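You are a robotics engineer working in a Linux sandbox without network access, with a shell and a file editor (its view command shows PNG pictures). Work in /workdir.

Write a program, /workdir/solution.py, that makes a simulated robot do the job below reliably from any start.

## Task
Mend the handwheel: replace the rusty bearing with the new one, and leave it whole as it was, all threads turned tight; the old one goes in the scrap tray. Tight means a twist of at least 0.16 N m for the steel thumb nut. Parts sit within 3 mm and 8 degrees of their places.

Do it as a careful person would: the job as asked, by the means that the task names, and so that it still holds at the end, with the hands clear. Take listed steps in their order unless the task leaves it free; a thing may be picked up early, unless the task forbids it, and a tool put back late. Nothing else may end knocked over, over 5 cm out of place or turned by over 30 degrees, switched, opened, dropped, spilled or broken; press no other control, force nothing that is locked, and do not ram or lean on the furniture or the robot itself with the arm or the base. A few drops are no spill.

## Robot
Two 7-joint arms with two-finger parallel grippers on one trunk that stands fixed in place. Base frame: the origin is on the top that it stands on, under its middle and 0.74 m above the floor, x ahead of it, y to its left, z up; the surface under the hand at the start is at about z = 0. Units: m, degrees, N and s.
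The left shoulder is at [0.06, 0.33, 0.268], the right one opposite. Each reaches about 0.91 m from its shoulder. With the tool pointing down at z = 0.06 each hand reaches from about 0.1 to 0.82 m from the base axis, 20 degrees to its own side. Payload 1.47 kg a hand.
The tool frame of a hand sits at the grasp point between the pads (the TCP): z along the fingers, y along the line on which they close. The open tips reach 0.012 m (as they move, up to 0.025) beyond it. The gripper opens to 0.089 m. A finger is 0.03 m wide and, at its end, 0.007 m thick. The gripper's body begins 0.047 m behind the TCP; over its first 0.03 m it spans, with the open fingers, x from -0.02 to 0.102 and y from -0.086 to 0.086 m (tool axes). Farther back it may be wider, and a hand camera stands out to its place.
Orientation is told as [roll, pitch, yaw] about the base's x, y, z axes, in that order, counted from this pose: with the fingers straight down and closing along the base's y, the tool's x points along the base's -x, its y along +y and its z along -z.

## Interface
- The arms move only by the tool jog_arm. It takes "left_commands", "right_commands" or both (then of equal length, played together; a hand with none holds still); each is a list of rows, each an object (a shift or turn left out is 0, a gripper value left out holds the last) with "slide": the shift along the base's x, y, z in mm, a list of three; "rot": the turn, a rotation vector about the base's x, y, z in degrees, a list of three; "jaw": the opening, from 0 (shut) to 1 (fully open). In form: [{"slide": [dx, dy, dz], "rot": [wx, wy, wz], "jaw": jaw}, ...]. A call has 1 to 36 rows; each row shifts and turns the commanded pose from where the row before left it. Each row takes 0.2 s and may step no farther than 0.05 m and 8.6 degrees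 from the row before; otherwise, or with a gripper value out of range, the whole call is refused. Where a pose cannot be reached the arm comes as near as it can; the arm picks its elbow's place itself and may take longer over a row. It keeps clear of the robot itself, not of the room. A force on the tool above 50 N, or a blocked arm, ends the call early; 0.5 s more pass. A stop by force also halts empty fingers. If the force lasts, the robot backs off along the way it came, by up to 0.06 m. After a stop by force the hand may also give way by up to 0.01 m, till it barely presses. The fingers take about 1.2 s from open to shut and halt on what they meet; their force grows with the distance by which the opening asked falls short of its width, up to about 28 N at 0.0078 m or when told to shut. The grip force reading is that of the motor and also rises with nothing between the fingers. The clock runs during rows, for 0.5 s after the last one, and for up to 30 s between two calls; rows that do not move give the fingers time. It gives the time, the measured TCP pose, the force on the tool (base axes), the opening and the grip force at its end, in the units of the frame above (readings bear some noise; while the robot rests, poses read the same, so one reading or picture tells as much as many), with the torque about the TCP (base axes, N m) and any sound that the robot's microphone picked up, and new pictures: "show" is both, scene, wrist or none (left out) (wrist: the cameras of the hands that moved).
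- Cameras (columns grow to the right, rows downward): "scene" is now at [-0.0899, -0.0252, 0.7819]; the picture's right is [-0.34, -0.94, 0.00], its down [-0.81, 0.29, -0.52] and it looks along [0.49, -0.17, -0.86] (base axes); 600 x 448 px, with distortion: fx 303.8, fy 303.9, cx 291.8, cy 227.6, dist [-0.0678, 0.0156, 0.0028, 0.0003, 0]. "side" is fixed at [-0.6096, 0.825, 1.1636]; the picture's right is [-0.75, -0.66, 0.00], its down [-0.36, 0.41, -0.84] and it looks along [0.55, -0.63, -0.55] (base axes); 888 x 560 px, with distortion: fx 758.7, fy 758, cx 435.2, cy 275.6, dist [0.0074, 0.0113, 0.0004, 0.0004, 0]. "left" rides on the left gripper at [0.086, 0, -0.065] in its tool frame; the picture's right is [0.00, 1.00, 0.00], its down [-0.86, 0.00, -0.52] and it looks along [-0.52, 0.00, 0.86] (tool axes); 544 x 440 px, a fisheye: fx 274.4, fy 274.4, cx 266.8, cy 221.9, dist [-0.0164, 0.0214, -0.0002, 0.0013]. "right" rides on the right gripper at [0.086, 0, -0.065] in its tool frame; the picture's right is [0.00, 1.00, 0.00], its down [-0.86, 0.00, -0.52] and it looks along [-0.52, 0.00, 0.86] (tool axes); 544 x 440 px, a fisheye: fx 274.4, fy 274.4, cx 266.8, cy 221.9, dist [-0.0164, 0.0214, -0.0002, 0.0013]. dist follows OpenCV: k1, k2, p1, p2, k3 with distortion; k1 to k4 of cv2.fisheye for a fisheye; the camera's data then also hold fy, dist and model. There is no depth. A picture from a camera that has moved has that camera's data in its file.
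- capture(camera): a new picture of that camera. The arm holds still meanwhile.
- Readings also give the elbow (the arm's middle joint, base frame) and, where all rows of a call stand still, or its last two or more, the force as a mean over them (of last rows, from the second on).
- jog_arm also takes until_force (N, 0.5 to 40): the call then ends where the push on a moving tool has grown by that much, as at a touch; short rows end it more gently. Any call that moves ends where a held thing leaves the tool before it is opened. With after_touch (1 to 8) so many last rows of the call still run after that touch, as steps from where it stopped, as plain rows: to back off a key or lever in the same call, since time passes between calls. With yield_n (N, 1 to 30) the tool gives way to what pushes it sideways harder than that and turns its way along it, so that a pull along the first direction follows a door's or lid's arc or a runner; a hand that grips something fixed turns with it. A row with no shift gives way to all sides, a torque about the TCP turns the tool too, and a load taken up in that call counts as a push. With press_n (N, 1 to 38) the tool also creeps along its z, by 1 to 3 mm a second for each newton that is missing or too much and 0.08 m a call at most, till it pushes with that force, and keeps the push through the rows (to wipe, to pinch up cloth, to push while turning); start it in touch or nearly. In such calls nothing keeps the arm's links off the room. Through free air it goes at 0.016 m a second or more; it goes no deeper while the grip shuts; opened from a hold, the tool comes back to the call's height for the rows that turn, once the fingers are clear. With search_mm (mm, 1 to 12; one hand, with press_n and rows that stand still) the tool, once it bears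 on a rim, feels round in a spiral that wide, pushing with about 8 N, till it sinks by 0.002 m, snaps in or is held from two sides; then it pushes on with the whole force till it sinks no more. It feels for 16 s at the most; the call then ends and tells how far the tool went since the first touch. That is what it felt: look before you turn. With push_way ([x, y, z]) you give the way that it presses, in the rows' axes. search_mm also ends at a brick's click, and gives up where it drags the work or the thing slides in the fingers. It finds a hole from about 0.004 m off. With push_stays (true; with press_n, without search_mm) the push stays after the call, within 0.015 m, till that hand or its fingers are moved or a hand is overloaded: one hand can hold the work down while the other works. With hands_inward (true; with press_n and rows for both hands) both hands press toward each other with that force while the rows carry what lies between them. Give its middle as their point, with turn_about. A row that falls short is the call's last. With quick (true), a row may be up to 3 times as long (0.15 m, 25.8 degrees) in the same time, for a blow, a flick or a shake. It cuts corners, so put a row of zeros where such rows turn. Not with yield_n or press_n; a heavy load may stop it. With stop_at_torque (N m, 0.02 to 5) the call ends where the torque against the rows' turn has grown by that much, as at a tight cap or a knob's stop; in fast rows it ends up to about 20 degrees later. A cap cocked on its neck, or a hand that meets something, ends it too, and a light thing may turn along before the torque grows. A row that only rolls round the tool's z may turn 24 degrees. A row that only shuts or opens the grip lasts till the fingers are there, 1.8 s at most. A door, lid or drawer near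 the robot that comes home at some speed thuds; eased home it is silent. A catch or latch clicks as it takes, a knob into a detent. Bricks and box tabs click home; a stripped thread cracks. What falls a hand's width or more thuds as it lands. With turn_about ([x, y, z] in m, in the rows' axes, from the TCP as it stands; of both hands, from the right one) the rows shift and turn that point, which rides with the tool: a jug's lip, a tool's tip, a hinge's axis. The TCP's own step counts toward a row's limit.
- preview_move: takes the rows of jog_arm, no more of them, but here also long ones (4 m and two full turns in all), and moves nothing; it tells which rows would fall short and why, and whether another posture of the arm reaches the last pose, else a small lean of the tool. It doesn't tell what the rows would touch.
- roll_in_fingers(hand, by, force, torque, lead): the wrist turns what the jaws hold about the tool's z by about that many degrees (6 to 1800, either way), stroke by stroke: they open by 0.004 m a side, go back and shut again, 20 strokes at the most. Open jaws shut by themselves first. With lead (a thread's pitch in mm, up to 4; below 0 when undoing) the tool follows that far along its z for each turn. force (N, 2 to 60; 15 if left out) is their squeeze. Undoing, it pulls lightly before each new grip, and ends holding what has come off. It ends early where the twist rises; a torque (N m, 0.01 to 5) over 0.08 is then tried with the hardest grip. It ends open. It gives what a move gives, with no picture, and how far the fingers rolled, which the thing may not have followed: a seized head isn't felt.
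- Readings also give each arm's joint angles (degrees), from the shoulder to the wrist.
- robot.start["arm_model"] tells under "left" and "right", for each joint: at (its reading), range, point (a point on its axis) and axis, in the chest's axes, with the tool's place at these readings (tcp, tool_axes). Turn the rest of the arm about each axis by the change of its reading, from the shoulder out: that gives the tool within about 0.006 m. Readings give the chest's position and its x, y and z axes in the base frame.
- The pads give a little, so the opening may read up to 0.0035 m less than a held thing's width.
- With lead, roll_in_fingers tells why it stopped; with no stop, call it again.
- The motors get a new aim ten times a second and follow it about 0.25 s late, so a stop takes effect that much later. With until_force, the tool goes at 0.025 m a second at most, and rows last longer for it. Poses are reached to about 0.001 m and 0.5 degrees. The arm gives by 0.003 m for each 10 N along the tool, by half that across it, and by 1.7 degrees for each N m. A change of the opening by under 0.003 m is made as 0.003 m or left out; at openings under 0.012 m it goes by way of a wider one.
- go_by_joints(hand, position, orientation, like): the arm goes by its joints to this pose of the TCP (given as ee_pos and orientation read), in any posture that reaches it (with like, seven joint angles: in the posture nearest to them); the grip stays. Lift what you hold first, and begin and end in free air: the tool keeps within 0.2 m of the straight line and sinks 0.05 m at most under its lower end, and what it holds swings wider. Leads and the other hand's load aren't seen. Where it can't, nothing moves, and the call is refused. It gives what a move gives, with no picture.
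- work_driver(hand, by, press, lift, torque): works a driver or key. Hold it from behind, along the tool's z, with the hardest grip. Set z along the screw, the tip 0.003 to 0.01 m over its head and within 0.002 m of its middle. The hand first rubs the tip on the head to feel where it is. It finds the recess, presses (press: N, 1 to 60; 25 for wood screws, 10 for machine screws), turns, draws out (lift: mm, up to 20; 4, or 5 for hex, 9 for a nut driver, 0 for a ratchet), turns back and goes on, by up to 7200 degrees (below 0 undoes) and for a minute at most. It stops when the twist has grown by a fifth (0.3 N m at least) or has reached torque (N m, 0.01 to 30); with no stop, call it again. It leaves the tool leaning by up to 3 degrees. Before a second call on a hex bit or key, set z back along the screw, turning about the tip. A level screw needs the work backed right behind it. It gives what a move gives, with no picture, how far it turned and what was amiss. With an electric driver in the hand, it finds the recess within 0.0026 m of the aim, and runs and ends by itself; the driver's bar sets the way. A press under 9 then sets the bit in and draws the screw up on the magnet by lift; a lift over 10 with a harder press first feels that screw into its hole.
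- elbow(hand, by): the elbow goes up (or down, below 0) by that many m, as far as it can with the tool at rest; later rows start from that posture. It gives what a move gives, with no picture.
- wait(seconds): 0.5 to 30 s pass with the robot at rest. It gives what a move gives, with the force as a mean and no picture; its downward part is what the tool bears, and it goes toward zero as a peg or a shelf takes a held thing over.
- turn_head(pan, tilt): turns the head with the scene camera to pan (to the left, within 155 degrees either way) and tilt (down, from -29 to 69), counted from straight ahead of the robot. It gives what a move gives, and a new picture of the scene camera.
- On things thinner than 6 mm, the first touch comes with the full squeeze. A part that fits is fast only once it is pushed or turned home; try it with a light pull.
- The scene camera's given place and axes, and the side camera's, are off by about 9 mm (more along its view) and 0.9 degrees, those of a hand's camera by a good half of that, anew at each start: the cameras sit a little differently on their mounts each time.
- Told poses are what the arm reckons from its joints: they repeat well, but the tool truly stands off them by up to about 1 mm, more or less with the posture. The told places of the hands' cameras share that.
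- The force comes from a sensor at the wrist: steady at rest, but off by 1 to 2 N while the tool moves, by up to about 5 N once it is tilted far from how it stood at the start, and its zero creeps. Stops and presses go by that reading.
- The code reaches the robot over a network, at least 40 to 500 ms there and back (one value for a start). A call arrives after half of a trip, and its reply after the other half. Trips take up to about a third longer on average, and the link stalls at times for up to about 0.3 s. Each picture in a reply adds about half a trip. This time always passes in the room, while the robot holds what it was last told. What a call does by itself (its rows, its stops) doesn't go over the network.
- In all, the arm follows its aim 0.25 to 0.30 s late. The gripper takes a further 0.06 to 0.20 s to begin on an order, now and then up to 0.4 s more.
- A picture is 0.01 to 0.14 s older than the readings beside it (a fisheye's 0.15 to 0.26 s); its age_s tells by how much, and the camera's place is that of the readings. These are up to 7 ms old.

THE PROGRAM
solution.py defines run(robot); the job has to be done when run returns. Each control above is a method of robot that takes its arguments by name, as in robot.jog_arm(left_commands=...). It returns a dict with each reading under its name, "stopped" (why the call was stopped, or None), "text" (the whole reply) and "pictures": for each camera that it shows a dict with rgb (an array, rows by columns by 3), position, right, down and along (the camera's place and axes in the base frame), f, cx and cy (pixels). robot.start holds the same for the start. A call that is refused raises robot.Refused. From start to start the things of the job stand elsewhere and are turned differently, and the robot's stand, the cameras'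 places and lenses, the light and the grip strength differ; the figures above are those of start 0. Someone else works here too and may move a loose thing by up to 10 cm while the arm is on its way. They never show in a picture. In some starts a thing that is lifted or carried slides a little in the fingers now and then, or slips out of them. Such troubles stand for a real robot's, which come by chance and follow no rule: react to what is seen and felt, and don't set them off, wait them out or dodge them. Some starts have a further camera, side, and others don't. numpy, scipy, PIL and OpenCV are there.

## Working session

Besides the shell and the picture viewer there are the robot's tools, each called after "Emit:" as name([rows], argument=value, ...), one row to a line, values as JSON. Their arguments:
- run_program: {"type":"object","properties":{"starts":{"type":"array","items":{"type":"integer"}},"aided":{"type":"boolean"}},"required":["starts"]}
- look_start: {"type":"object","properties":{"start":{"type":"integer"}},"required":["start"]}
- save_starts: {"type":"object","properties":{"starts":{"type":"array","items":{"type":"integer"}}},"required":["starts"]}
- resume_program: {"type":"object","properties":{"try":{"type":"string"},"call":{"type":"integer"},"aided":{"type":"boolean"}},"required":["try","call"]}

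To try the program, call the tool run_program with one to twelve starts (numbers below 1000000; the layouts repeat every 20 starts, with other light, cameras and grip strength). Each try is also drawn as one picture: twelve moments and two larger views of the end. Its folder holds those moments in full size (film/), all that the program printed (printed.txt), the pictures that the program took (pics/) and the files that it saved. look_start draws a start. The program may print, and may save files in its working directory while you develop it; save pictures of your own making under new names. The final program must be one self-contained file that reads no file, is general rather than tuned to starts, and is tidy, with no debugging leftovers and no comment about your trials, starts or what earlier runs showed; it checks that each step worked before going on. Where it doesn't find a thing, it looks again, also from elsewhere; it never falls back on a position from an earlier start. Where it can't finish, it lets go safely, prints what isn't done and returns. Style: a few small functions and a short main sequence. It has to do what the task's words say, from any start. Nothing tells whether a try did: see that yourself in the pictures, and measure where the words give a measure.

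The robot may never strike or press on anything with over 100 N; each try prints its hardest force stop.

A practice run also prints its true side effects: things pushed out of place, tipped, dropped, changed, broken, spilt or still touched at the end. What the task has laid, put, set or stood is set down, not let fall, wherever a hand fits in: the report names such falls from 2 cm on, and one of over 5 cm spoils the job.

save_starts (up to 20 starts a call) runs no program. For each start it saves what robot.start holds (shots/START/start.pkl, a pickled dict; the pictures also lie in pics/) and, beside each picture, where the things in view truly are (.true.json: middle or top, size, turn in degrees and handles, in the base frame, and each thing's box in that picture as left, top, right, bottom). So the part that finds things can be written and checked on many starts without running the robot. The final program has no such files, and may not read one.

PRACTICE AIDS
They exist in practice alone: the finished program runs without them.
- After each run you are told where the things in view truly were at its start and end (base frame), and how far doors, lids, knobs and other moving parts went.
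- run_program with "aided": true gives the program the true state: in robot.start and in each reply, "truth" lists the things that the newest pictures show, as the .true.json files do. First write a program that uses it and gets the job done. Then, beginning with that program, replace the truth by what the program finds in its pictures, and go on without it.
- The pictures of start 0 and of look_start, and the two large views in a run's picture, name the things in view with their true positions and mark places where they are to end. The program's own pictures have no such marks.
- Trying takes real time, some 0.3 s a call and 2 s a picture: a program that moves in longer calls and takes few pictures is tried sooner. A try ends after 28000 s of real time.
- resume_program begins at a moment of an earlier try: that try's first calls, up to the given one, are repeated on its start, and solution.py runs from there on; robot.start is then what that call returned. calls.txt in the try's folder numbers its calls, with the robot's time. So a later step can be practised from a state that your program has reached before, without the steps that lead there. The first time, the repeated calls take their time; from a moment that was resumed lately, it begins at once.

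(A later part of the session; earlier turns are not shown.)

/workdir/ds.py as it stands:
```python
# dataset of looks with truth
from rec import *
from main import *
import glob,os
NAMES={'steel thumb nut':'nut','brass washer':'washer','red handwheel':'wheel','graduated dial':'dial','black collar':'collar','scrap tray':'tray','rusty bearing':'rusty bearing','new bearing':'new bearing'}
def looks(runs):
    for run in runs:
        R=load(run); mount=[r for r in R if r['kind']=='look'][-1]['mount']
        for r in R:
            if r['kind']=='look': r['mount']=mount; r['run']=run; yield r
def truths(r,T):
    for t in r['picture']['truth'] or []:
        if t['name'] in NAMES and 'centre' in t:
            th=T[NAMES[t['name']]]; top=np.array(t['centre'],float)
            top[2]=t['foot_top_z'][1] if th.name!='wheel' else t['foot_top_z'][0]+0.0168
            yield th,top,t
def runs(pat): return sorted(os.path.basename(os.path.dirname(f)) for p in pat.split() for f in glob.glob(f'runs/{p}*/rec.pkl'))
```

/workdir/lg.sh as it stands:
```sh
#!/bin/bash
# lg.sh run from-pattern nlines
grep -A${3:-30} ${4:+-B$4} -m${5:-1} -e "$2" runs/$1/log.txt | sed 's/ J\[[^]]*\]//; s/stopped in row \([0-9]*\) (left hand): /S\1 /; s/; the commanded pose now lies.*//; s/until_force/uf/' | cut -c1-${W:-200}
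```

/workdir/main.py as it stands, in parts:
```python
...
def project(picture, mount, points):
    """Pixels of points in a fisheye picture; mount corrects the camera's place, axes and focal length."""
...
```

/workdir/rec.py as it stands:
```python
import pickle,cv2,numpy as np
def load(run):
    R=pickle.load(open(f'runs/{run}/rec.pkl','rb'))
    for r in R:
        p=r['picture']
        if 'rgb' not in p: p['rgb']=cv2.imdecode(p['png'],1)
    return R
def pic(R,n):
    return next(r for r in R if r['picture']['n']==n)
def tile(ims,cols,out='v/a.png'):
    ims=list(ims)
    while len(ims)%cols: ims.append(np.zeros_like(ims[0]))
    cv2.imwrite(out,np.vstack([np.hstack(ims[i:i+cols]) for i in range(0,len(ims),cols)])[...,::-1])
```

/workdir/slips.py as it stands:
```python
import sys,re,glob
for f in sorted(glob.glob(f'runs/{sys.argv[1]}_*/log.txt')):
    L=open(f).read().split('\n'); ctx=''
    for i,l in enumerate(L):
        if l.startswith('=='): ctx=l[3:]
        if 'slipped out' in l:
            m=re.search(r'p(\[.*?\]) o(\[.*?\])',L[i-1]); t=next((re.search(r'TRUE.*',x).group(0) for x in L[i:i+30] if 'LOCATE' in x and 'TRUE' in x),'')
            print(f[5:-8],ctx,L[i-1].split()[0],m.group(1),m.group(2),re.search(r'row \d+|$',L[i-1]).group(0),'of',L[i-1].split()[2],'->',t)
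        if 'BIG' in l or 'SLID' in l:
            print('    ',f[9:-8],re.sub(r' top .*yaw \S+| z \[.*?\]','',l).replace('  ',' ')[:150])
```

Emit:
run_program(starts=[12,31,33,34,35,36,37,38,39,40,41,42], aided=true)

```text
start 12: the program ran to its end; ended at 853 s after 425 calls; force stops 0; side effects: none; picture: runs/018_start12/film.png
truly, at the start (base frame, m): new bearing middle [0.037, -0.175, 0.007], turned -126.0 degrees; graduated dial middle [0.132, 0.02, 0.086], turned -90.0 degrees; red handwheel middle [0.132, 0.02, 0.13], turned -90.0 degrees; brass washer middle [0.132, 0.02, 0.125], turned -90.0 degrees; steel thumb nut middle [0.132, 0.02, 0.136], turned -90.0 degrees; rusty bearing middle [0.132, 0.02, 0.057], turned -90.0 degrees; scrap tray top [0.302, -0.17, 0.004], turned 90.0 degrees; handwheel leaflet middle [0.474, 0.006, 0.133], turned -87.0 degrees; scrap tray middle [0.302, -0.17, 0.012], turned -90.0 degrees
truly, at the end (base frame, m): new bearing middle [0.132, 0.02, 0.057], turned 175.0 degrees; graduated dial middle [0.132, 0.02, 0.086], turned -91.0 degrees; red handwheel middle [0.132, 0.02, 0.13], turned -89.0 degrees; brass washer middle [0.133, 0.02, 0.125], turned -134.0 degrees; steel thumb nut middle [0.132, 0.02, 0.136], turned -37.0 degrees; rusty bearing middle [0.305, -0.17, 0.011], turned 73.0 degrees; scrap tray top [0.302, -0.17, 0.004], turned 90.0 degrees; scrap tray middle [0.302, -0.17, 0.012], turned -90.0 degrees; handwheel leaflet middle [0.474, 0.006, 0.133], turned -87.0 degrees
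Trying again: the collar slipped out of the fingers.
Trying again: the washer slipped out of the fingers.
Trying again: the washer had to be moved first.

start 31: the program ran to its end; ended at 687 s after 373 calls; force stops 0; side effects: none; picture: runs/018_start31/film.png
truly, at the start (base frame, m): new bearing middle [0.282, 0.021, 0.007], turned 25.0 degrees; graduated dial middle [0.182, 0.07, 0.086], turned -90.0 degrees; red handwheel middle [0.182, 0.07, 0.13], turned -90.0 degrees; brass washer middle [0.182, 0.07, 0.125], turned -90.0 degrees; steel thumb nut middle [0.182, 0.07, 0.136], turned -90.0 degrees; rusty bearing middle [0.182, 0.07, 0.057], turned -90.0 degrees; scrap tray top [0.251, -0.101, 0.004], turned -76.0 degrees; handwheel leaflet middle [0.471, 0.053, 0.133], turned -76.0 degrees; scrap tray middle [0.251, -0.101, 0.012], turned 104.0 degrees
truly, at the end (base frame, m): new bearing middle [0.182, 0.07, 0.057], turned -166.0 degrees; graduated dial middle [0.182, 0.07, 0.086], turned -90.0 degrees; red handwheel middle [0.182, 0.07, 0.13], turned -89.0 degrees; brass washer middle [0.182, 0.07, 0.125], turned -89.0 degrees; steel thumb nut middle [0.182, 0.07, 0.136], turned -52.0 degrees; rusty bearing middle [0.249, -0.102, 0.011], turned -77.0 degrees; scrap tray top [0.251, -0.101, 0.004], turned -76.0 degrees; scrap tray middle [0.251, -0.101, 0.012], turned 104.0 degrees; handwheel leaflet middle [0.471, 0.053, 0.133], turned -76.0 degrees

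start 33: the program ran to its end; ended at 708 s after 362 calls; force stops 0; side effects: none; picture: runs/018_start33/film.png
truly, at the start (base frame, m): new bearing middle [0.386, -0.128, 0.007], turned -171.0 degrees; graduated dial middle [0.282, -0.03, 0.086], turned -90.0 degrees; red handwheel middle [0.282, -0.03, 0.13], turned -90.0 degrees; brass washer middle [0.282, -0.03, 0.125], turned -90.0 degrees; steel thumb nut middle [0.282, -0.03, 0.136], turned -90.0 degrees; rusty bearing middle [0.282, -0.03, 0.057], turned -90.0 degrees; scrap tray top [0.231, -0.184, 0.004], turned 85.0 degrees; handwheel leaflet middle [0.589, 0.053, 0.133], turned -85.0 degrees; scrap tray middle [0.231, -0.184, 0.012], turned -95.0 degrees
truly, at the end (base frame, m): new bearing middle [0.282, -0.03, 0.057], turned 168.0 degrees; graduated dial middle [0.282, -0.03, 0.086], turned -90.0 degrees; red handwheel middle [0.282, -0.03, 0.13], turned -90.0 degrees; brass washer middle [0.283, -0.03, 0.125], turned -91.0 degrees; steel thumb nut middle [0.282, -0.03, 0.136], turned -45.0 degrees; rusty bearing middle [0.23, -0.182, 0.011], turned -103.0 degrees; scrap tray top [0.231, -0.184, 0.004], turned 85.0 degrees; scrap tray middle [0.231, -0.184, 0.012], turned -95.0 degrees; handwheel leaflet middle [0.589, 0.053, 0.133], turned -85.0 degrees

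start 34: the program ran to its end; ended at 716 s after 391 calls; force stops 0; side effects: none; picture: runs/018_start34/film.png
truly, at the start (base frame, m): new bearing middle [0.129, -0.178, 0.007], turned -120.0 degrees; graduated dial middle [0.132, 0.02, 0.086], turned -90.0 degrees; red handwheel middle [0.132, 0.02, 0.13], turned -90.0 degrees; brass washer middle [0.132, 0.02, 0.125], turned -90.0 degrees; steel thumb nut middle [0.132, 0.02, 0.136], turned -90.0 degrees; rusty bearing middle [0.132, 0.02, 0.057], turned -90.0 degrees; scrap tray top [0.302, -0.17, 0.004], turned 90.0 degrees; handwheel leaflet middle [0.48, -0.009, 0.133], turned -94.0 degrees; scrap tray middle [0.302, -0.17, 0.012], turned -90.0 degrees
truly, at the end (base frame, m): new bearing middle [0.132, 0.02, 0.057], turned -145.0 degrees; graduated dial middle [0.132, 0.02, 0.086], turned -90.0 degrees; red handwheel middle [0.132, 0.02, 0.13], turned -91.0 degrees; brass washer middle [0.131, 0.02, 0.125], turned -89.0 degrees; steel thumb nut middle [0.132, 0.02, 0.136], turned -47.0 degrees; rusty bearing middle [0.304, -0.17, 0.011], turned 72.0 degrees; scrap tray top [0.302, -0.17, 0.004], turned 90.0 degrees; scrap tray middle [0.302, -0.17, 0.012], turned -90.0 degrees; handwheel leaflet middle [0.48, -0.009, 0.133], turned -94.0 degrees

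start 35: the program ran to its end; ended at 371 s after 224 calls; force stops 0; side effects: none; picture: runs/018_start35/film.png
truly, at the start (base frame, m): new bearing middle [0.339, 0.042, 0.007], turned 160.0 degrees; graduated dial middle [0.232, 0.12, 0.086], turned -90.0 degrees; red handwheel middle [0.232, 0.12, 0.13], turned -90.0 degrees; brass washer middle [0.232, 0.12, 0.125], turned -90.0 degrees; steel thumb nut middle [0.232, 0.12, 0.136], turned -90.0 degrees; rusty bearing middle [0.232, 0.12, 0.057], turned -90.0 degrees; scrap tray top [0.22, -0.091, 0.004], turned -24.0 degrees; handwheel leaflet middle [0.538, 0.019, 0.133], turned -79.0 degrees; scrap tray middle [0.22, -0.091, 0.012], turned 156.0 degrees
truly, at the end (base frame, m): new bearing middle [0.339, 0.042, 0.007], turned 160.0 degrees; black collar middle [0.232, 0.12, 0.07], turned -97.0 degrees; graduated dial middle [0.139, 0.011, 0.01], turned -56.0 degrees; red handwheel middle [0.299, 0.41, 0.034], turned -176.0 degrees; brass washer middle [0.38, -0.069, 0.003], turned 121.0 degrees; steel thumb nut middle [0.379, 0.329, 0.009], turned -103.0 degrees; rusty bearing middle [0.232, 0.12, 0.057], turned -90.0 degrees; scrap tray top [0.22, -0.091, 0.004], turned -24.0 degrees; scrap tray middle [0.22, -0.091, 0.012], turned 156.0 degrees; handwheel leaflet middle [0.538, 0.019, 0.133], turned -79.0 degrees
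Trying again: the collar slipped out of the fingers.
Trying again: the fingers missed the collar.
Stopped: the collar is nowhere to be seen. Not done: take off the collar, scrap the rusty bearing, put on the new bearing, put on the collar, put on the dial, put on the wheel, put on the washer, start the nut, tighten the nut, inspect the handwheel.

start 36: the program ran to its end; ended at 781 s after 396 calls; force stops 0; side effects: none; picture: runs/018_start36/film.png
truly, at the start (base frame, m): new bearing middle [0.228, -0.106, 0.007], turned 142.0 degrees; graduated dial middle [0.282, 0.07, 0.086], turned -90.0 degrees; red handwheel middle [0.282, 0.07, 0.13], turned -90.0 degrees; brass washer middle [0.282, 0.07, 0.125], turned -90.0 degrees; steel thumb nut middle [0.282, 0.07, 0.136], turned -90.0 degrees; rusty bearing middle [0.282, 0.07, 0.057], turned -90.0 degrees; scrap tray top [0.452, -0.12, 0.004], turned 90.0 degrees; scrap tray middle [0.452, -0.12, 0.012], turned -90.0 degrees; handwheel leaflet middle [0.595, 0.181, 0.133], turned -82.0 degrees
truly, at the end (base frame, m): new bearing middle [0.282, 0.07, 0.057], turned 175.0 degrees; graduated dial middle [0.282, 0.07, 0.086], turned -91.0 degrees; red handwheel middle [0.282, 0.07, 0.13], turned -90.0 degrees; brass washer middle [0.283, 0.07, 0.125], turned -82.0 degrees; steel thumb nut middle [0.282, 0.07, 0.136], turned -43.0 degrees; rusty bearing middle [0.452, -0.12, 0.011], turned 42.0 degrees; scrap tray top [0.452, -0.12, 0.004], turned 90.0 degrees; handwheel leaflet middle [0.595, 0.181, 0.133], turned -82.0 degrees; scrap tray middle [0.452, -0.12, 0.012], turned -90.0 degrees
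Trying again: the collar slipped out of the fingers.

start 37: the program ran to its end; ended at 659 s after 366 calls; force stops 0; side effects: none; picture: runs/018_start37/film.png
truly, at the start (base frame, m): new bearing middle [0.338, -0.041, 0.007], turned 91.0 degrees; graduated dial middle [0.282, 0.07, 0.086], turned -90.0 degrees; red handwheel middle [0.282, 0.07, 0.13], turned -90.0 degrees; brass washer middle [0.282, 0.07, 0.125], turned -90.0 degrees; steel thumb nut middle [0.282, 0.07, 0.136], turned -90.0 degrees; rusty bearing middle [0.282, 0.07, 0.057], turned -90.0 degrees; scrap tray top [0.452, -0.12, 0.004], turned 90.0 degrees; handwheel leaflet middle [0.586, 0.186, 0.133], turned -104.0 degrees; scrap tray middle [0.452, -0.12, 0.012], turned -90.0 degrees
truly, at the end (base frame, m): new bearing middle [0.282, 0.07, 0.057], turned -101.0 degrees; graduated dial middle [0.282, 0.07, 0.086], turned -91.0 degrees; red handwheel middle [0.282, 0.07, 0.13], turned -89.0 degrees; brass washer middle [0.282, 0.07, 0.125], turned -89.0 degrees; steel thumb nut middle [0.282, 0.07, 0.136], turned -59.0 degrees; rusty bearing middle [0.452, -0.119, 0.011], turned 60.0 degrees; scrap tray top [0.452, -0.12, 0.004], turned 90.0 degrees; handwheel leaflet middle [0.586, 0.186, 0.133], turned -104.0 degrees; scrap tray middle [0.452, -0.12, 0.012], turned -90.0 degrees

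start 38: the program ran to its end; ended at 634 s after 365 calls; force stops 0; side effects: none; picture: runs/018_start38/film.png
truly, at the start (base frame, m): new bearing middle [0.324, -0.06, 0.007], turned 106.0 degrees; graduated dial middle [0.232, -0.13, 0.086], turned -90.0 degrees; red handwheel middle [0.232, -0.13, 0.13], turned -90.0 degrees; brass washer middle [0.232, -0.13, 0.125], turned -90.0 degrees; steel thumb nut middle [0.232, -0.13, 0.136], turned -90.0 degrees; rusty bearing middle [0.232, -0.13, 0.057], turned -90.0 degrees; scrap tray top [0.31, -0.261, 0.004], turned -78.0 degrees; handwheel leaflet middle [0.533, -0.059, 0.133], turned -88.0 degrees; scrap tray middle [0.31, -0.261, 0.012], turned 102.0 degrees; short spacer middle [0.282, 0.245, 0.012], turned -90.0 degrees
truly, at the end (base frame, m): new bearing middle [0.232, -0.13, 0.057], turned 77.0 degrees; graduated dial middle [0.232, -0.13, 0.086], turned -85.0 degrees; red handwheel middle [0.232, -0.13, 0.13], turned -90.0 degrees; brass washer middle [0.233, -0.13, 0.125], turned -91.0 degrees; steel thumb nut middle [0.232, -0.13, 0.136], turned -56.0 degrees; rusty bearing middle [0.31, -0.261, 0.011], turned -88.0 degrees; scrap tray top [0.31, -0.261, 0.004], turned -78.0 degrees; scrap tray middle [0.31, -0.261, 0.012], turned 102.0 degrees; handwheel leaflet middle [0.533, -0.059, 0.133], turned -88.0 degrees

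start 39: the program ran to its end; ended at 653 s after 377 calls; force stops 0; side effects: none; picture: runs/018_start39/film.png
truly, at the start (base frame, m): new bearing middle [0.283, -0.035, 0.007], turned 108.0 degrees; graduated dial middle [0.282, 0.07, 0.086], turned -90.0 degrees; red handwheel middle [0.282, 0.07, 0.13], turned -90.0 degrees; brass washer middle [0.282, 0.07, 0.125], turned -90.0 degrees; steel thumb nut middle [0.282, 0.07, 0.136], turned -90.0 degrees; rusty bearing middle [0.282, 0.07, 0.057], turned -90.0 degrees; scrap tray top [0.452, -0.12, 0.004], turned 90.0 degrees; handwheel leaflet middle [0.515, 0.183, 0.133], turned -100.0 degrees; scrap tray middle [0.452, -0.12, 0.012], turned -90.0 degrees; short spacer middle [0.332, 0.445, 0.012], turned -90.0 degrees; brass gear middle [0.242, 0.46, 0.012], turned -90.0 degrees
truly, at the end (base frame, m): new bearing middle [0.282, 0.07, 0.057], turned 71.0 degrees; graduated dial middle [0.282, 0.07, 0.086], turned -90.0 degrees; red handwheel middle [0.282, 0.07, 0.13], turned -90.0 degrees; brass washer middle [0.282, 0.07, 0.125], turned -87.0 degrees; steel thumb nut middle [0.282, 0.07, 0.136], turned -60.0 degrees; rusty bearing middle [0.453, -0.119, 0.011], turned -122.0 degrees; scrap tray top [0.452, -0.12, 0.004], turned 90.0 degrees; handwheel leaflet middle [0.515, 0.183, 0.133], turned -100.0 degrees; scrap tray middle [0.452, -0.12, 0.012], turned -90.0 degrees
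Trying again: the collar slipped out of the fingers.

start 40: the program ran to its end; ended at 602 s after 382 calls; force stops 0; side effects: none; picture: runs/018_start40/film.png
truly, at the start (base frame, m): new bearing middle [0.209, -0.346, 0.007], turned 44.0 degrees; graduated dial middle [0.282, -0.13, 0.086], turned -90.0 degrees; red handwheel middle [0.282, -0.13, 0.13], turned -90.0 degrees; brass washer middle [0.282, -0.13, 0.125], turned -90.0 degrees; steel thumb nut middle [0.282, -0.13, 0.136], turned -90.0 degrees; rusty bearing middle [0.282, -0.13, 0.057], turned -90.0 degrees; scrap tray top [0.452, -0.32, 0.004], turned 90.0 degrees; handwheel leaflet middle [0.617, -0.058, 0.133], turned -91.0 degrees; scrap tray middle [0.452, -0.32, 0.012], turned -90.0 degrees; short spacer middle [0.332, 0.245, 0.012], turned -90.0 degrees; brass gear middle [0.242, 0.26, 0.012], turned -90.0 degrees
truly, at the end (base frame, m): new bearing middle [0.282, -0.13, 0.057], turned 42.0 degrees; graduated dial middle [0.282, -0.13, 0.086], turned -89.0 degrees; red handwheel middle [0.282, -0.13, 0.13], turned -90.0 degrees; brass washer middle [0.282, -0.13, 0.125], turned -89.0 degrees; steel thumb nut middle [0.282, -0.13, 0.136], turned -21.0 degrees; rusty bearing middle [0.452, -0.319, 0.011], turned 50.0 degrees; scrap tray top [0.452, -0.32, 0.004], turned 90.0 degrees; scrap tray middle [0.452, -0.32, 0.012], turned -90.0 degrees; handwheel leaflet middle [0.617, -0.058, 0.133], turned -91.0 degrees

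start 41: the program ran to its end; ended at 616 s after 375 calls; force stops 0; side effects: none; picture: runs/018_start41/film.png
truly, at the start (base frame, m): new bearing middle [0.222, -0.288, 0.007], turned -160.0 degrees; graduated dial middle [0.232, -0.08, 0.086], turned -90.0 degrees; red handwheel middle [0.232, -0.08, 0.13], turned -90.0 degrees; brass washer middle [0.232, -0.08, 0.125], turned -90.0 degrees; steel thumb nut middle [0.232, -0.08, 0.136], turned -90.0 degrees; rusty bearing middle [0.232, -0.08, 0.057], turned -90.0 degrees; scrap tray top [0.402, -0.27, 0.004], turned 90.0 degrees; handwheel leaflet middle [0.583, -0.143, 0.133], turned -93.0 degrees; scrap tray middle [0.402, -0.27, 0.012], turned -90.0 degrees
truly, at the end (base frame, m): new bearing middle [0.232, -0.08, 0.057], turned 163.0 degrees; graduated dial middle [0.232, -0.08, 0.086], turned -90.0 degrees; red handwheel middle [0.232, -0.08, 0.13], turned -90.0 degrees; brass washer middle [0.233, -0.08, 0.125], turned -89.0 degrees; steel thumb nut middle [0.232, -0.08, 0.136], turned -60.0 degrees; rusty bearing middle [0.405, -0.27, 0.011], turned 68.0 degrees; scrap tray top [0.402, -0.27, 0.004], turned 90.0 degrees; scrap tray middle [0.402, -0.27, 0.012], turned -90.0 degrees; handwheel leaflet middle [0.583, -0.143, 0.133], turned -93.0 degrees

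start 42: the program ran to its end; ended at 791 s after 360 calls; force stops 0; side effects: none; picture: runs/018_start42/film.png
truly, at the start (base frame, m): new bearing middle [0.364, -0.016, 0.007], turned 108.0 degrees; graduated dial middle [0.282, 0.07, 0.086], turned -90.0 degrees; red handwheel middle [0.282, 0.07, 0.13], turned -90.0 degrees; brass washer middle [0.282, 0.07, 0.125], turned -90.0 degrees; steel thumb nut middle [0.282, 0.07, 0.136], turned -90.0 degrees; rusty bearing middle [0.282, 0.07, 0.057], turned -90.0 degrees; scrap tray top [0.452, -0.12, 0.004], turned 90.0 degrees; handwheel leaflet middle [0.548, 0.182, 0.133], turned -89.0 degrees; scrap tray middle [0.452, -0.12, 0.012], turned -90.0 degrees
truly, at the end (base frame, m): new bearing middle [0.282, 0.07, 0.057], turned -72.0 degrees; graduated dial middle [0.282, 0.07, 0.086], turned -91.0 degrees; red handwheel middle [0.282, 0.07, 0.13], turned -90.0 degrees; brass washer middle [0.282, 0.07, 0.125], turned -75.0 degrees; steel thumb nut middle [0.282, 0.07, 0.136], turned -42.0 degrees; rusty bearing middle [0.452, -0.12, 0.011], turned 45.0 degrees; scrap tray top [0.452, -0.12, 0.004], turned 90.0 degrees; handwheel leaflet middle [0.548, 0.182, 0.133], turned -89.0 degrees; scrap tray middle [0.452, -0.12, 0.012], turned -90.0 degrees
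```

```bash
cd /workdir && W=230 ./lg.sh 018_start35 "== reach collar" 48; python slips.py 018
```

```text
== reach collar 
  #147 273s jog1  jaw0.046 p[0.1399, 0.0103, 0.2095] o[0.2, 0.3, 164.0] F[0.3, -0.1, 0.2] M[0.02, 0.04, -0.01] g0.0456 
 PLAN collar [0.2331 0.1201 0.076 ] yaw 130 swing 0 0.3s
  #150 275s jog6  p[0.2328, 0.12, 0.21] o[0.0, -0.1, 129.6] F[0.2, -0.1, 0.1] M[0.01, 0.02, 0.0] g0.0456 
  #151 276s jog2  p[0.2332, 0.1207, 0.1872] o[-0.1, -0.1, 129.7] F[0.2, -0.1, 0.1] M[0.01, 0.02, 0.0] g0.0456 
  #152 281s jog19 uf=5 p[0.2331, 0.1203, 0.0954] o[-0.1, -0.1, 129.6] F[0.1, -0.6, -0.1] M[0.08, 0.0, 0.0] g0.0456 
  #153 282s jog2 uf=4 p[0.2336, 0.1201, 0.0907] o[-0.1, -0.1, 129.7] F[0.1, -0.1, 0.0] M[0.01, 0.02, 0.0] g0.0456 
  #154 283s jog1  jaw0.000 p[0.2331, 0.1197, 0.0909] o[0.0, -0.1, 129.6] F[-2.4, -1.7, 0.6] M[-0.02, 0.03, 0.0] g0.0296 
== lift collar
  #155 285s jog18 uf=12 p[0.2326, 0.1197, 0.1195] o[-0.1, 0.0, 129.6] F[0.0, 0.2, -0.4] M[0.05, -0.12, 0.17] g0.0144 S8 the held thing left the tool
Trying again: the collar slipped out of the fingers.
== recover collar
  #156 287s jog1  jaw0.046 p[0.2326, 0.1197, 0.1195] o[-0.1, 0.0, 129.6] F[0.4, -0.2, -0.5] M[0.02, 0.04, -0.01] g0.0461 
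  #158 288s jog5  p[0.2326, 0.1198, 0.2103] o[-0.1, 0.0, 129.6] F[0.3, -0.3, 0.1] M[0.04, 0.04, 0.0] g0.0461 
  #159 292s jog13  p[0.2327, 0.1198, 0.2102] o[0.0, -0.1, 39.8] F[0.0, -0.2, -0.4] M[0.03, 0.0, 0.0] g0.0461 
 ONSPINDLE collar True [0.2331 0.1201 0.0962] 0.0 TRUE [0.232, 0.12, 0.07] yaw -97.0 tilt 0 z [0.064, 0.076]
== reach collar 
  #161 293s jog1  jaw0.046 p[0.2327, 0.1198, 0.2101] o[0.1, -0.1, 39.8] F[-0.2, -0.2, -0.3] M[0.03, -0.03, 0.0] g0.0461 
 PLAN collar [0.2331 0.1201 0.0962] yaw 130 swing 0 0.4s
  #164 296s jog13  p[0.2327, 0.1196, 0.2098] o[-0.1, 0.2, 129.2] F[0.2, -0.4, -0.5] M[0.06, 0.02, -0.01] g0.0461 
  #165 298s jog2  p[0.2335, 0.121, 0.187] o[0.3, -0.2, 129.7] F[-0.1, -0.3, -0.2] M[0.04, -0.01, 0.0] g0.0461 
  #166 301s jog15 uf=5 p[0.2331, 0.1187, 0.1161] o[0.3, -0.2, 129.7] F[0.3, -0.1, -0.3] M[0.01, 0.04, 0.01] g0.0461 
  #167 302s jog2 uf=4 p[0.233, 0.1203, 0.1106] o[0.3, -0.2, 129.7] F[0.3, -0.1, 0.0] M[0.01, 0.03, -0.01] g0.0461 
  #168 304s jog1  jaw0.000 p[0.2328, 0.12, 0.1106] o[0.3, -0.1, 129.6] F[-1.1, -1.6, -0.1] M[0.07, -0.08, 0.19] g0.0147 
Trying again: the fingers missed the collar.
== recover collar
  #169 305s jog1  jaw0.046 p[0.2328, 0.12, 0.1106] o[0.3, -0.2, 129.6] F[0.4, -0.2, -0.3] M[0.02, 0.04, 0.0] g0.0456 
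  #171 307s jog5  p[0.2326, 0.1201, 0.2099] o[0.0, -0.2, 129.6] F[0.6, 0.0, 0.0] M[-0.01, 0.09, 0.0] g0.0456 
  #172 310s jog13  p[0.2331, 0.1203, 0.2101] o[-0.2, 0.0, 39.4] F[0.2, 0.2, -0.5] M[-0.03, 0.01, 0.0] g0.0456 
 ONSPINDLE collar False [0.2331 0.1201 0.0962] 0.0 TRUE [0.232, 0.12, 0.07] yaw -97.0 tilt 0 z [0.064, 0.076]
== search collar
  #175 312s jog5  p[0.2329, 0.1203, 0.3099] o[0.2, 0.0, 39.5] F[0.3, -0.3, -0.2] M[0.04, 0.04, -0.01] g0.0456 
  #176 314s jog6  p[0.3399, 0.2001, 0.3094] o[-0.3, 25.1, 64.8] F[0.1, -0.4, -0.2] M[0.02, -0.01, -0.04] g0.0456 
  #177 316s elb0 by=0.2 p[0.34, 0.1993, 0.3094] o[-0.3, 24.9, 64.7] F[0.2, -0.2, -0.4] M[-0.02, 0.0, -0.03] g0.0456 left hand out of reach, approached as far as the arm can: row 1
 LOCATE collar #178 [ 0.5825 -0.4625  0.012 ] -> [ 0.5837 -0.4652  0.012 ] 0.0 m0.55 TRUE [0.232, 0.12, 0.07] yaw -97.0 tilt 0 z [0.064, 0.076]
  #180 318s jog8  p[0.2999, -0.0005, 0.3106] o[0.3, 25.0, 36.3] F[0.1, -0.2, -0.7] M[-0.02, 0.05, -0.04] g0.0456 
 LOCATE collar #181 [ 0.4   -0.035  0.012] -> [ 0.3969 -0.0429  0.012 ] 0.0 m0.24 TRUE [0.232, 0.12, 0.07] yaw -97.0 tilt 0 z [0.064, 0.076]
  #183 320s jog5  p[0.3808, 0.0605, 0.31] o[0.0, 25.5, 49.9] F[0.0, -0.3, -0.3] M[0.0, -0.02, -0.03] g0.0456 
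 LOCATE collar #184 [0.34   0.1675 0.012 ] -> [0.3375 0.1707 0.012 ] 0.0 m0.48 TRUE [0.232, 0.12, 0.07] yaw -97.0 tilt 0 z [0.064, 0.076]
  #186 323s jog8  p[0.299, -0.1202, 0.3099] o[-0.1, 24.5, 28.2] F[0.0, -0.1, -0.3] M[-0.02, 0.02, -0.03] g0.0456 
 LOCATE collar #187 [ 0.3975 -0.1675  0.012 ] -> [ 0.3968 -0.1707  0.012 ] 0.0 m0.58 TRUE [0.232, 0.12, 0.07] yaw -97.0 tilt 0 z [0.064, 0.076]
  #189 325s jog5  p[0.2006, -0.1401, 0.3105] o[0.0, 25.0, 16.6] F[0.2, -0.4, 0.1] M[0.03, 0.03, -0.05] g0.0456 
 LOCATE collar #190 [ 0.285  -0.2075  0.012 ] -> [ 0.2832 -0.2073  0.012 ] 0.0 m0.64 TRUE [0.232, 0.12, 0.07] yaw -97.0 tilt 0 z [0.064, 0.076]
  #192 330s jog21  p[0.4208, 0.4002, 0.31] o[0.1, 25.0, 101.0] F[0.1, -0.4, -0.1] M[0.04, -0.03, -0.01] g0.0456 
  #193 332s elb0 by=0.2 p[0.4206, 0.4, 0.3101] o[0.0, 24.9, 100.9] F[0.1, -0.7, -0.2] M[0.07, -0.04, -0.01] g0.0456 left hand out of reach, approached as far as the arm can: row 1
 LOCATE collar #194 [-0.045 -0.13   0.012] -> [-0.0479 -0.143   0.012 ] 0.0 m0.19 TRUE [0.232, 0.12, 0.07] yaw -97.0 tilt 0 z [0.064, 0.076]
  #196 337s jog23  p[0.3814, -0.24, 0.31] o[0.0, 25.4, 29.5] F[0.5, 0.1, 0.1] M[-0.03, 0.05, -0.04] g0.0456 
 LOCATE collar #197 [ 0.6375 -0.2875  0.012 ] -> [ 0.6454 -0.2857  0.012 ] 0.0 m0.28 TRUE [0.232, 0.12, 0.07] yaw -97.0 tilt 0 z [0.064, 0.076]
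  #199 344s jog28  p[0.3406, 0.2003, 0.3108] o[-0.1, 25.0, -114.8] F[0.0, -0.4, 0.1] M[0.06, 0.02, 0.01] g0.0456 
018_start12 lift collar #155 [0.1322, 0.0201, 0.1093] [-0.2, 0.0, 178.1] row 6 of jog18 -> 
     start12  GRIP rusty bearing #193 point [ 0.2 0. 16.9] fit [-2.2 -0. 16.9] 0.0 SLID lean 29.8 -> 29.8 m0.91 tilt 0 OFF [-1.  0. -0.2]
018_start12 mount washer #303 [0.1931, 0.0486, 0.2096] [-0.2, 0.1, 153.6] row 5 of jog9 -> TRUE [0.222, 0.07, 0.003] yaw -94.0 tilt 0 z [0.0, 0.005]
018_start35 lift collar #155 [0.2326, 0.1197, 0.1195] [-0.1, 0.0, 129.6] row 8 of jog18 -> TRUE [0.232, 0.12, 0.07] yaw -97.0 tilt 0 z [0.064, 0.076]
018_start36 mount collar #227 [0.3005, -0.0001, 0.2101] [-0.2, -0.2, 126.0] row 8 of jog8 -> TRUE [0.408, -0.011, 0.006] yaw -115.0 tilt 180 z [0.0, 0.012]
     start36  GRIP collar #252 point [-0.2 -0. 14.3] fit [-0.2 -0. 13.8] 0.0 lean -0.2 -> -0.2 m0.90 tilt 180 OFF [ 0.2 -0.6 0.1] BIG
     start36  GRIP collar #254 point [-0.2 -0. 13.8] fit [-0.2 -0. 13.7] 0.0 lean -0.2 -> -0.2 m0.82 tilt 180 OFF [-0.7 -0.4 -0.2] BIG
     start37  GRIP washer #289 point [ 0.4 0. 20.4] fit [ 0.4 0. 21. ] 0.0 lean 0.0 -> 0.0 m0.96 tilt 0 OFF [ 1.9 -1.  0.7] BIG
     start37  GRIP washer #291 point [ 0.4 0. 21. ] fit [ 0.4 -0. 21.5] 0.0 lean 0.0 -> 0.0 m0.95 tilt 0 OFF [ 2.8 -0.5 -0.4] BIG
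     start38  GRIP wheel #269 point [11.1 0. 16.1] fit [11.1 0. 15.5] -1.1 lean 0.2 -> 0.2 m0.68 tilt 0 OFF [ 1.3 -0.1 -2. ] BIG
     start39  GRIP nut #87 point [ 0.1 0. 11.6] fit [ 0.1 -0. 11. ] 0.0 lean -0.2 -> -0.2 m0.90 tilt 0 OFF [-1.2 -1.2 1.2] BIG
018_start39 lift collar #217 [0.3194, -0.2091, 0.1437] [-0.1, -0.2, 116.0] row 5 of jog8 -> TRUE [0.291, -0.224, 0.006] yaw -86.0 tilt 0 z [0.0, 0.012]
     start39  GRIP wheel #285 point [11.8 0. 14.8] fit [11.8 -0. 14.6] -0.5 lean -0.1 -> -0.1 m0.69 tilt 0 OFF [-0.7 0.6 -1.9] BIG
     start40  GRIP new bearing #219 point [ 0.8 -0. 17.1] fit [ 1.7 -0. 16. ] 0.0 lean 30.0 -> 30.0 m0.83 tilt 0 OFF [ 2. -0.5 0.4] BIG
     start40  GRIP dial #261 point [ 0.3 -0.  5.4] fit [0.3 0. 5.8] 0.0 lean 0.3 -> 0.3 m0.96 tilt 0 OFF [ 1.7 0.9 -0.7] BIG
     start40  GRIP wheel #287 point [11.9 0. 15.5] fit [11.9 -0. 15.6] -1.0 lean 0.1 -> 0.1 m0.68 tilt 0 OFF [ 2.1 -0.5 -1.8] BIG
     start41  GRIP nut #86 point [-0.  0. 11.1] fit [-0.  0. 13.7] 0.0 SLID lean 0.0 -> 0.0 m1.00 tilt 0 OFF [-0.1 -0.5 3.9] BIG
     start41  GRIP wheel #277 point [11.8 -0. 13.2] fit [11.8 -0. 18.3] 1.6 SLID lean 0.2 -> 0.2 m0.81 tilt 1 OFF [1.2 0.2 4.5] BIG
```

```bash
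cd /workdir && cat > t18.py <<'EOF'
from ds import *
import sys
R=load(sys.argv[1]); ims=[]
for n in map(int,sys.argv[2:]):
    r=pic(R,n); ims.append(r['picture']['rgb'])
tile(ims,min(3,len(ims)))
EOF
python t18.py 018_start35 160 173 178 187 190 184
```

```text
(no output)
```

View /workdir/v/a.png

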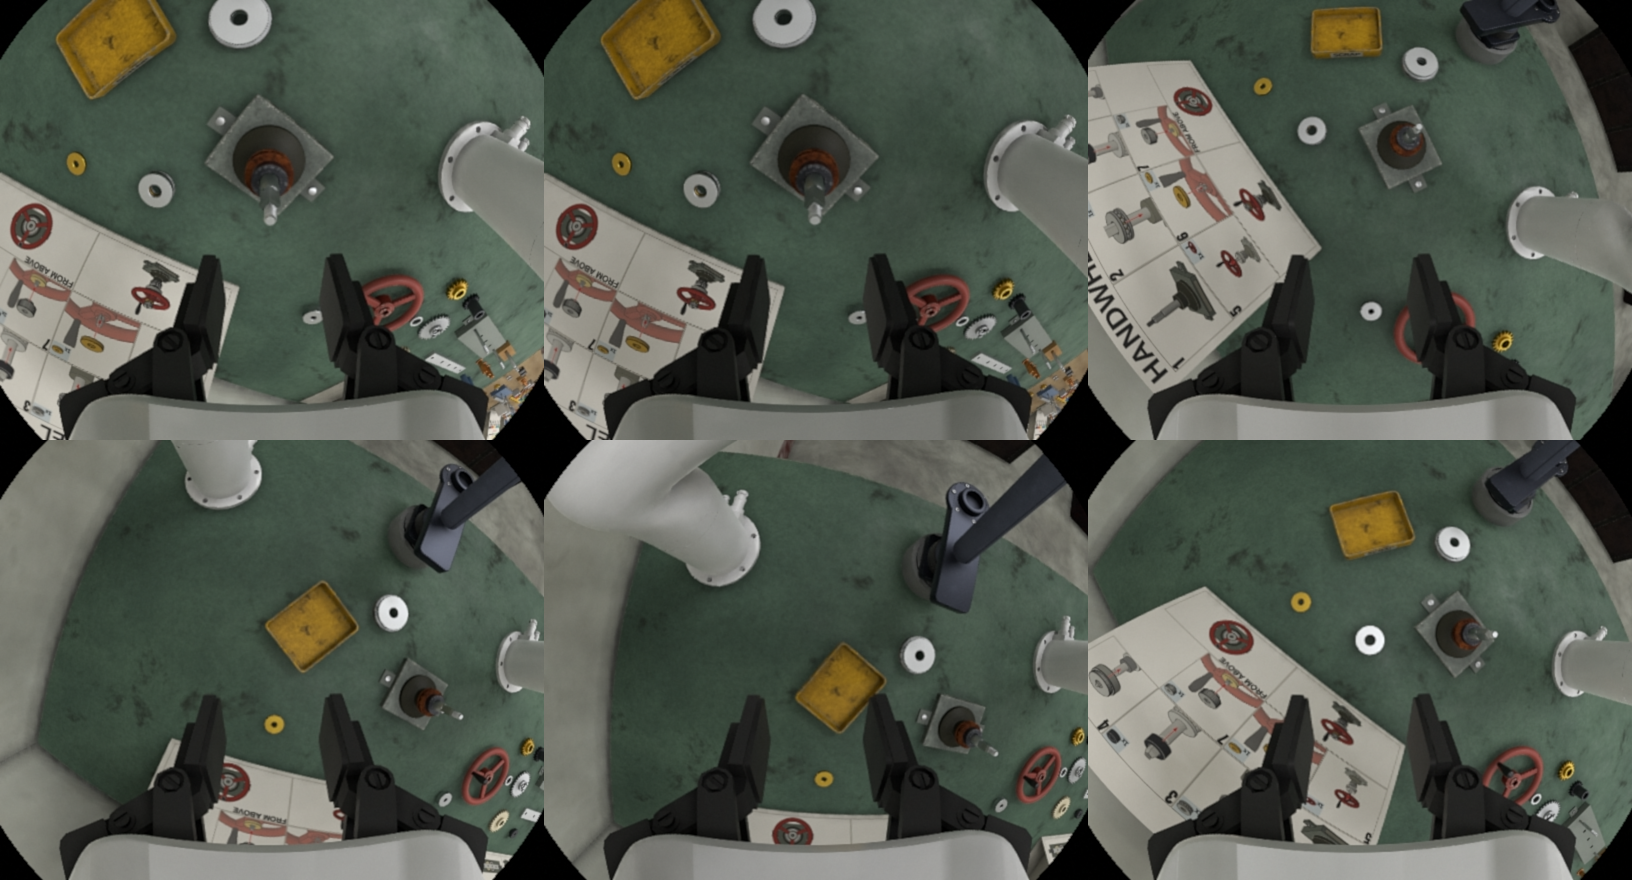

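```bash
cd /workdir && cat > t19.py <<'EOF'
from ds import *
import sys
ims=[]
for run in ['018_start35','018_start38','018_start40','018_start33']:
    R=load(run)
    for r in [r for r in R if r['kind']=='grip' and r['name']=='dial'][:1]+[r for r in R if r['kind']=='locate' and r['name']=='dial'][-1:]:
        top=r['place']+r['axes']@r['after'][0] if r['kind']=='grip' else r['top']
        px=project(r['picture'],r['mount'],top).astype(int)
        h=100 if r['kind']=='grip' else 66
        ims.append(cv2.resize(r['picture']['rgb'][max(px[1]-h-20,0):px[1]+h-20,px[0]-h:px[0]+h],(400,400),interpolation=cv2.INTER_CUBIC))
tile(ims,4)
EOF
python t19.py; grep -n "dial" runs/018_start38/log.txt | cut -c1-220
```

```text
138:== reach dial 
140: PLAN dial [ 0.232  -0.1295  0.096 ] yaw 111 swing 0 0.3s
146:== lift dial
149:== park dial
150: PLAN dial [ 0.14 -0.03  0.02] yaw 178 swing 75 1.7s
152: GRIP dial #140 point [-0.1  0.   6.2] fit [-0.1  0.   5.1] 0.0  lean 0.0 -> 0.0 m1.00 top [ 0.1398 -0.031   0.2045] TRUE [0.14, -0.031, 0.194] yaw -23.0 tilt 1 z [0.183, 0.204] OFF [ 0.1  0.1 -0.6]
247:== reach dial 
249: PLAN dial [ 0.1398 -0.0306  0.02  ] yaw 177 swing 75 0.4s
251: LOCATE dial #232 [ 0.1398 -0.0306  0.02  ] -> [ 0.1399 -0.0303  0.02  ] 66.9 m1.00 TRUE [0.14, -0.031, 0.01] yaw -23.0 tilt 0 z [0.0, 0.02]
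253: LOCATE dial #234 [ 0.1399 -0.0303  0.02  ] -> [ 0.1395 -0.0311  0.02  ] 66.9 m0.97 TRUE [0.14, -0.031, 0.01] yaw -23.0 tilt 0 z [0.0, 0.02]
258:== lift dial
260:== mount dial
261: PLAN dial [ 0.232  -0.1295  0.096 ] yaw 111 swing 0 0.4s
263: GRIP dial #243 point [-0.   0.   5.3] fit [-0.   0.   4.9] 0.0  lean 0.1 -> 0.1 m0.97 top [ 0.2318 -0.1293  0.205 ] TRUE [0.232, -0.13, 0.195] yaw -90.0 tilt 0 z [0.185, 0.205] OFF [ 0.7  0.1 -0.4]
265: GRIP dial #245 point [-0.   0.   4.9] fit [-0.   0.   5.5] 0.0  lean 0.1 -> 0.1 m0.96 top [ 0.2318 -0.1292  0.1695] TRUE [0.232, -0.13, 0.16] yaw -90.0 tilt 0 z [0.15, 0.17] OFF [0.9 0.  0.1]
```

View /workdir/v/a.png

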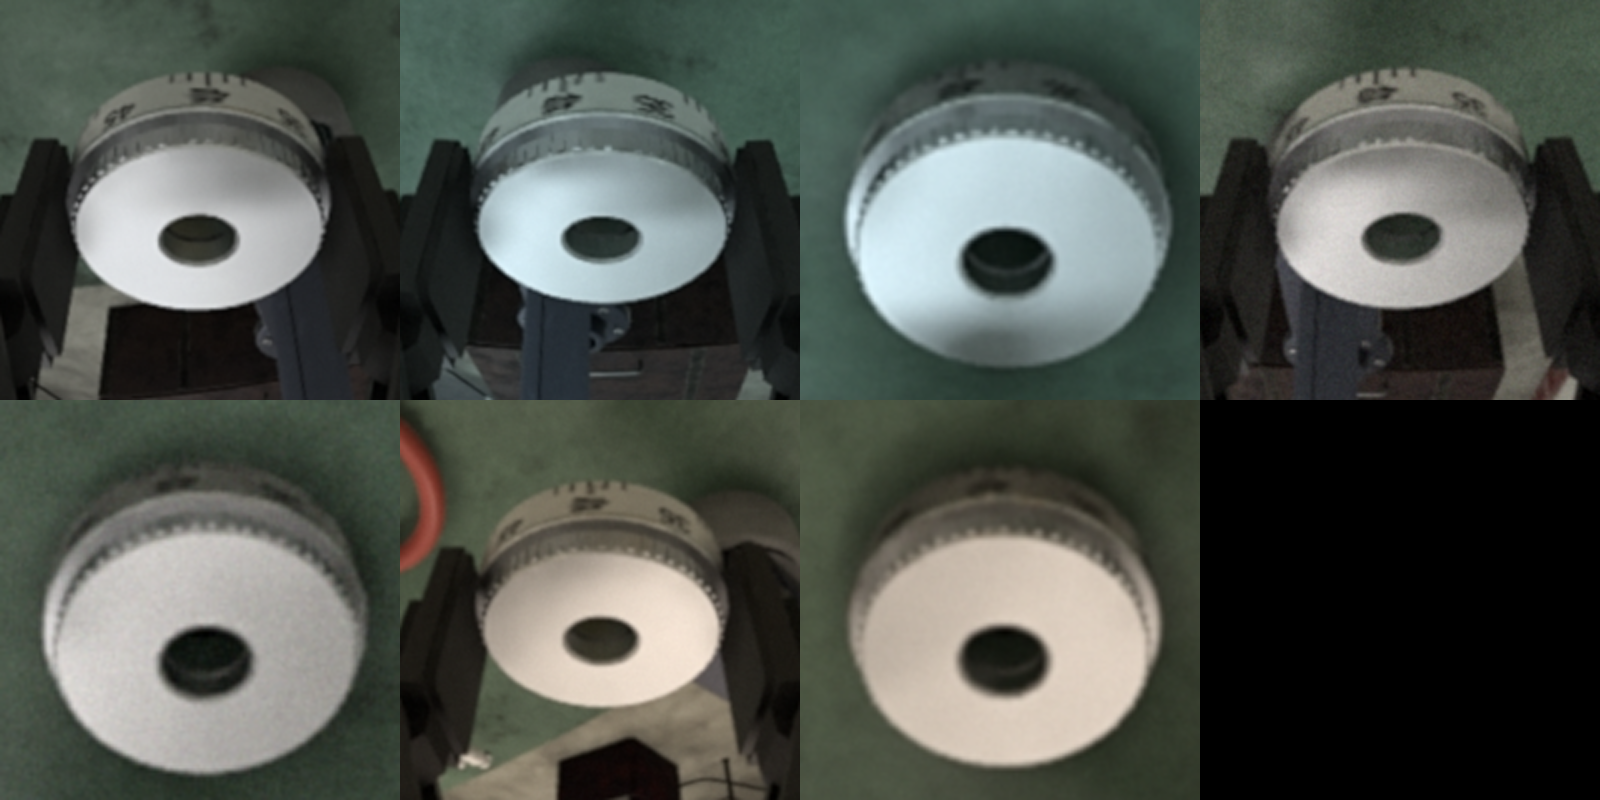

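```bash
cd /workdir && W=260 ./lg.sh 018_start38 "== mount dial" 40 | grep -v LOCATE; for f in runs/01[478]*/log.txt; do echo -n "$(grep -c search_mm $f) "; done
```

```text
== mount dial
 PLAN dial [ 0.232  -0.1295  0.096 ] yaw 111 swing 0 0.4s
  #242 409s jog10  p[0.2318, -0.1293, 0.2099] o[-0.2, 0.2, 110.7] F[-0.2, -0.1, -1.9] M[0.02, -0.03, -0.01] g0.0573 
 GRIP dial #243 point [-0.   0.   5.3] fit [-0.   0.   4.9] 0.0  lean 0.1 -> 0.1 m0.97 top [ 0.2318 -0.1293  0.205 ] TRUE [0.232, -0.13, 0.195] yaw -90.0 tilt 0 z [0.185, 0.205] OFF [ 0.7  0.1 -0.4]
  #244 410s jog3  p[0.2318, -0.1292, 0.175] o[0.3, -0.1, 110.8] F[0.0, 0.2, -1.7] M[-0.02, 0.01, 0.0] g0.0573 
 GRIP dial #245 point [-0.   0.   4.9] fit [-0.   0.   5.5] 0.0  lean 0.1 -> 0.1 m0.96 top [ 0.2318 -0.1292  0.1695] TRUE [0.232, -0.13, 0.16] yaw -90.0 tilt 0 z [0.15, 0.17] OFF [0.9 0.  0.1]
  #246 412s jog2  p[0.2321, -0.1304, 0.1697] o[-0.2, 0.1, 111.2] F[-0.1, -0.2, -1.7] M[0.03, -0.02, 0.0] g0.0573 
  #247 416s jog25 uf=7 p[0.2314, -0.1295, 0.1183] o[-0.2, 0.1, 111.3] F[-1.2, 0.2, -1.8] M[0.07, -0.02, 0.0] g0.0573 S20 TOUCH
  #248 427s jog3 press_n=8 search_mm=4 p[0.2302, -0.1265, 0.1006] o[-0.9, 0.9, 110.5] F[0.5, -0.8, -2.2] M[0.04, 0.0, 0.0] g0.0562 the left tool went since the first touch: [-0.0017, 0.0026, -0.0006] S3 it sank and bears again, or is held from two sides
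  #249 428s jog2 uf=7 p[0.2303, -0.127, 0.1007] o[-0.9, 0.9, 110.5] F[-0.3, -0.2, -1.8] M[0.04, -0.05, 0.0] g0.0562 S2 TOUCH
  #250 429s jog1  jaw0.070 p[0.2303, -0.127, 0.1007] o[-0.9, 0.9, 110.5] F[-0.2, -0.1, 0.0] M[0.03, -0.04, 0.0] g0.0694 
  #251 431s jog5  p[0.2305, -0.1267, 0.2099] o[0.1, 0.8, 110.5] F[-0.2, -0.3, -0.1] M[0.04, -0.03, 0.0] g0.0694 
== reach wheel 
  #252 432s jog1  jaw0.050 p[0.2296, -0.1264, 0.2097] o[0.1, 0.7, 110.5] F[-0.1, -0.2, -0.3] M[0.04, -0.02, 0.0] g0.0495 
 PLAN wheel [0.3199 0.1695 0.0168] yaw 148 swing 0 0.4s
  #255 435s jog12  p[0.3107, 0.176, 0.2095] o[0.2, 0.1, 148.1] F[-0.1, -0.3, -0.2] M[0.05, -0.02, 0.0] g0.0495 
  #257 439s jog6  p[0.3103, 0.1762, 0.0703] o[-0.2, 0.1, 148.5] F[-0.3, -0.3, -0.2] M[0.05, -0.04, 0.0] g0.0495 
  #259 443s jog2  p[0.3103, 0.1746, 0.0526] o[-0.2, 0.1, 148.5] F[-0.2, -0.2, -0.2] M[0.03, -0.02, -0.01] g0.0495 
  #260 444s jog4 uf=5 p[0.3099, 0.1752, 0.0361] o[-0.2, 0.1, 148.5] F[-0.1, -0.3, -0.2] M[0.06, -0.01, 0.01] g0.0495 
  #261 445s jog2 uf=4 p[0.311, 0.1744, 0.0307] o[-0.2, 0.1, 148.5] F[-0.1, -0.4, -0.1] M[0.07, -0.01, 0.0] g0.0495 
  #262 446s jog1  jaw0.000 p[0.3109, 0.1745, 0.031] o[-0.2, 0.2, 148.5] F[-1.3, 0.4, 1.0] M[0.05, -0.05, 0.01] g0.0339 
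== lift wheel
  #263 449s jog7  p[0.3105, 0.1749, 0.2089] o[0.3, 0.1, 148.7] F[0.0, -0.3, -3.2] M[0.06, 0.02, -0.01] g0.0339 
== mount wheel
 PLAN wheel [ 0.232  -0.1295  0.1128] yaw 0 swing -111 0.6s
  #266 454s jog20  p[0.2441, -0.1292, 0.2111] o[-0.4, 0.0, -0.1] F[-0.2, -0.4, -3.2] M[0.06, -0.07, 0.0] g0.0339 
 GRIP wheel #267 point [11.1 -0.  14.2] fit [11.1  0.  16.1] -1.3  lean 0.2 -> 0.2 m0.64 top [ 0.233  -0.1293  0.195 ] TRUE [0.232, -0.13, 0.214] yaw -90.0 tilt 0 z [0.179, 0.249] OFF [ 1.  -0.8  0.1]
  #268 455s jog2  p[0.2434, -0.1299, 0.1828] o[0.2, 0.4, -0.1] F[-0.1, -0.2, -3.0] M[0.04, -0.05, 0.0] g0.0339 
 GRIP wheel #269 point [11.1  0.  16.1] fit [11.1  0.  15.5] -1.1  lean 0.2 -> 0.2 m0.68 top [ 0.2322 -0.1298  0.1674] TRUE [0.231, -0.13, 0.186] yaw -90.0 tilt 0 z [0.151, 0.221] OFF [ 1.3 -0.1 -2. ] BIG
  #270 456s jog2  p[0.2429, -0.1287, 0.1763] o[0.1, -0.1, -0.1] F[-0.2, -0.3, -3.2] M[0.05, -0.07, 0.0] g0.0339 
  #271 461s jog18 uf=7 p[0.2436, -0.1294, 0.1272] o[0.1, 0.0, -0.1] F[0.0, 0.1, -2.4] M[0.02, -0.02, 0.0] g0.0339 S18 TOUCH
  #272 462s jog1  jaw0.046 p[0.2436, -0.1295, 0.1273] o[0.1, -0.1, -0.1] F[-0.3, -0.2, -0.2] M[0.04, -0.05, 0.0] g0.0464 
  #273 463s jog4  p[0.2437, -0.1289, 0.2102] o[0.1, -0.1, -0.1] F[-0.3, -0.3, -0.4] M[0.06, -0.04, 0.0] g0.0464 
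== reach washer 
  #274 464s jog1  jaw0.046 p[0.2436, -0.129, 0.2099] o[0.1, -0.1, -0.1] F[-0.3, -0.1, -0.3] M[0.03, -0.05, -0.01] g0.0464 
 PLAN washer [0.2202 0.0502 0.005 ] yaw 180 swing 60 0.9s
  #277 470s jog24  p[0.2207, 0.0501, 0.2096] o[-0.1, 0.4, 179.8] F[-0.3, -0.4, -0.4] M[0.07, -0.06, 0.0] g0.0464 
  #279 472s jog6  p[0.2184, 0.0512, 0.064] o[0.1, 0.0, 179.7] F[-0.1, 0.0, -0.1] M[0.01, -0.02, 0.0] g0.0464 
0 1 0 0 0 1 1 0 0 0 1 0 1 0 0 2 0 0 0 1 0 0 0 2 0 0 1 0 0 2 1 2 1 1 0 0 
```

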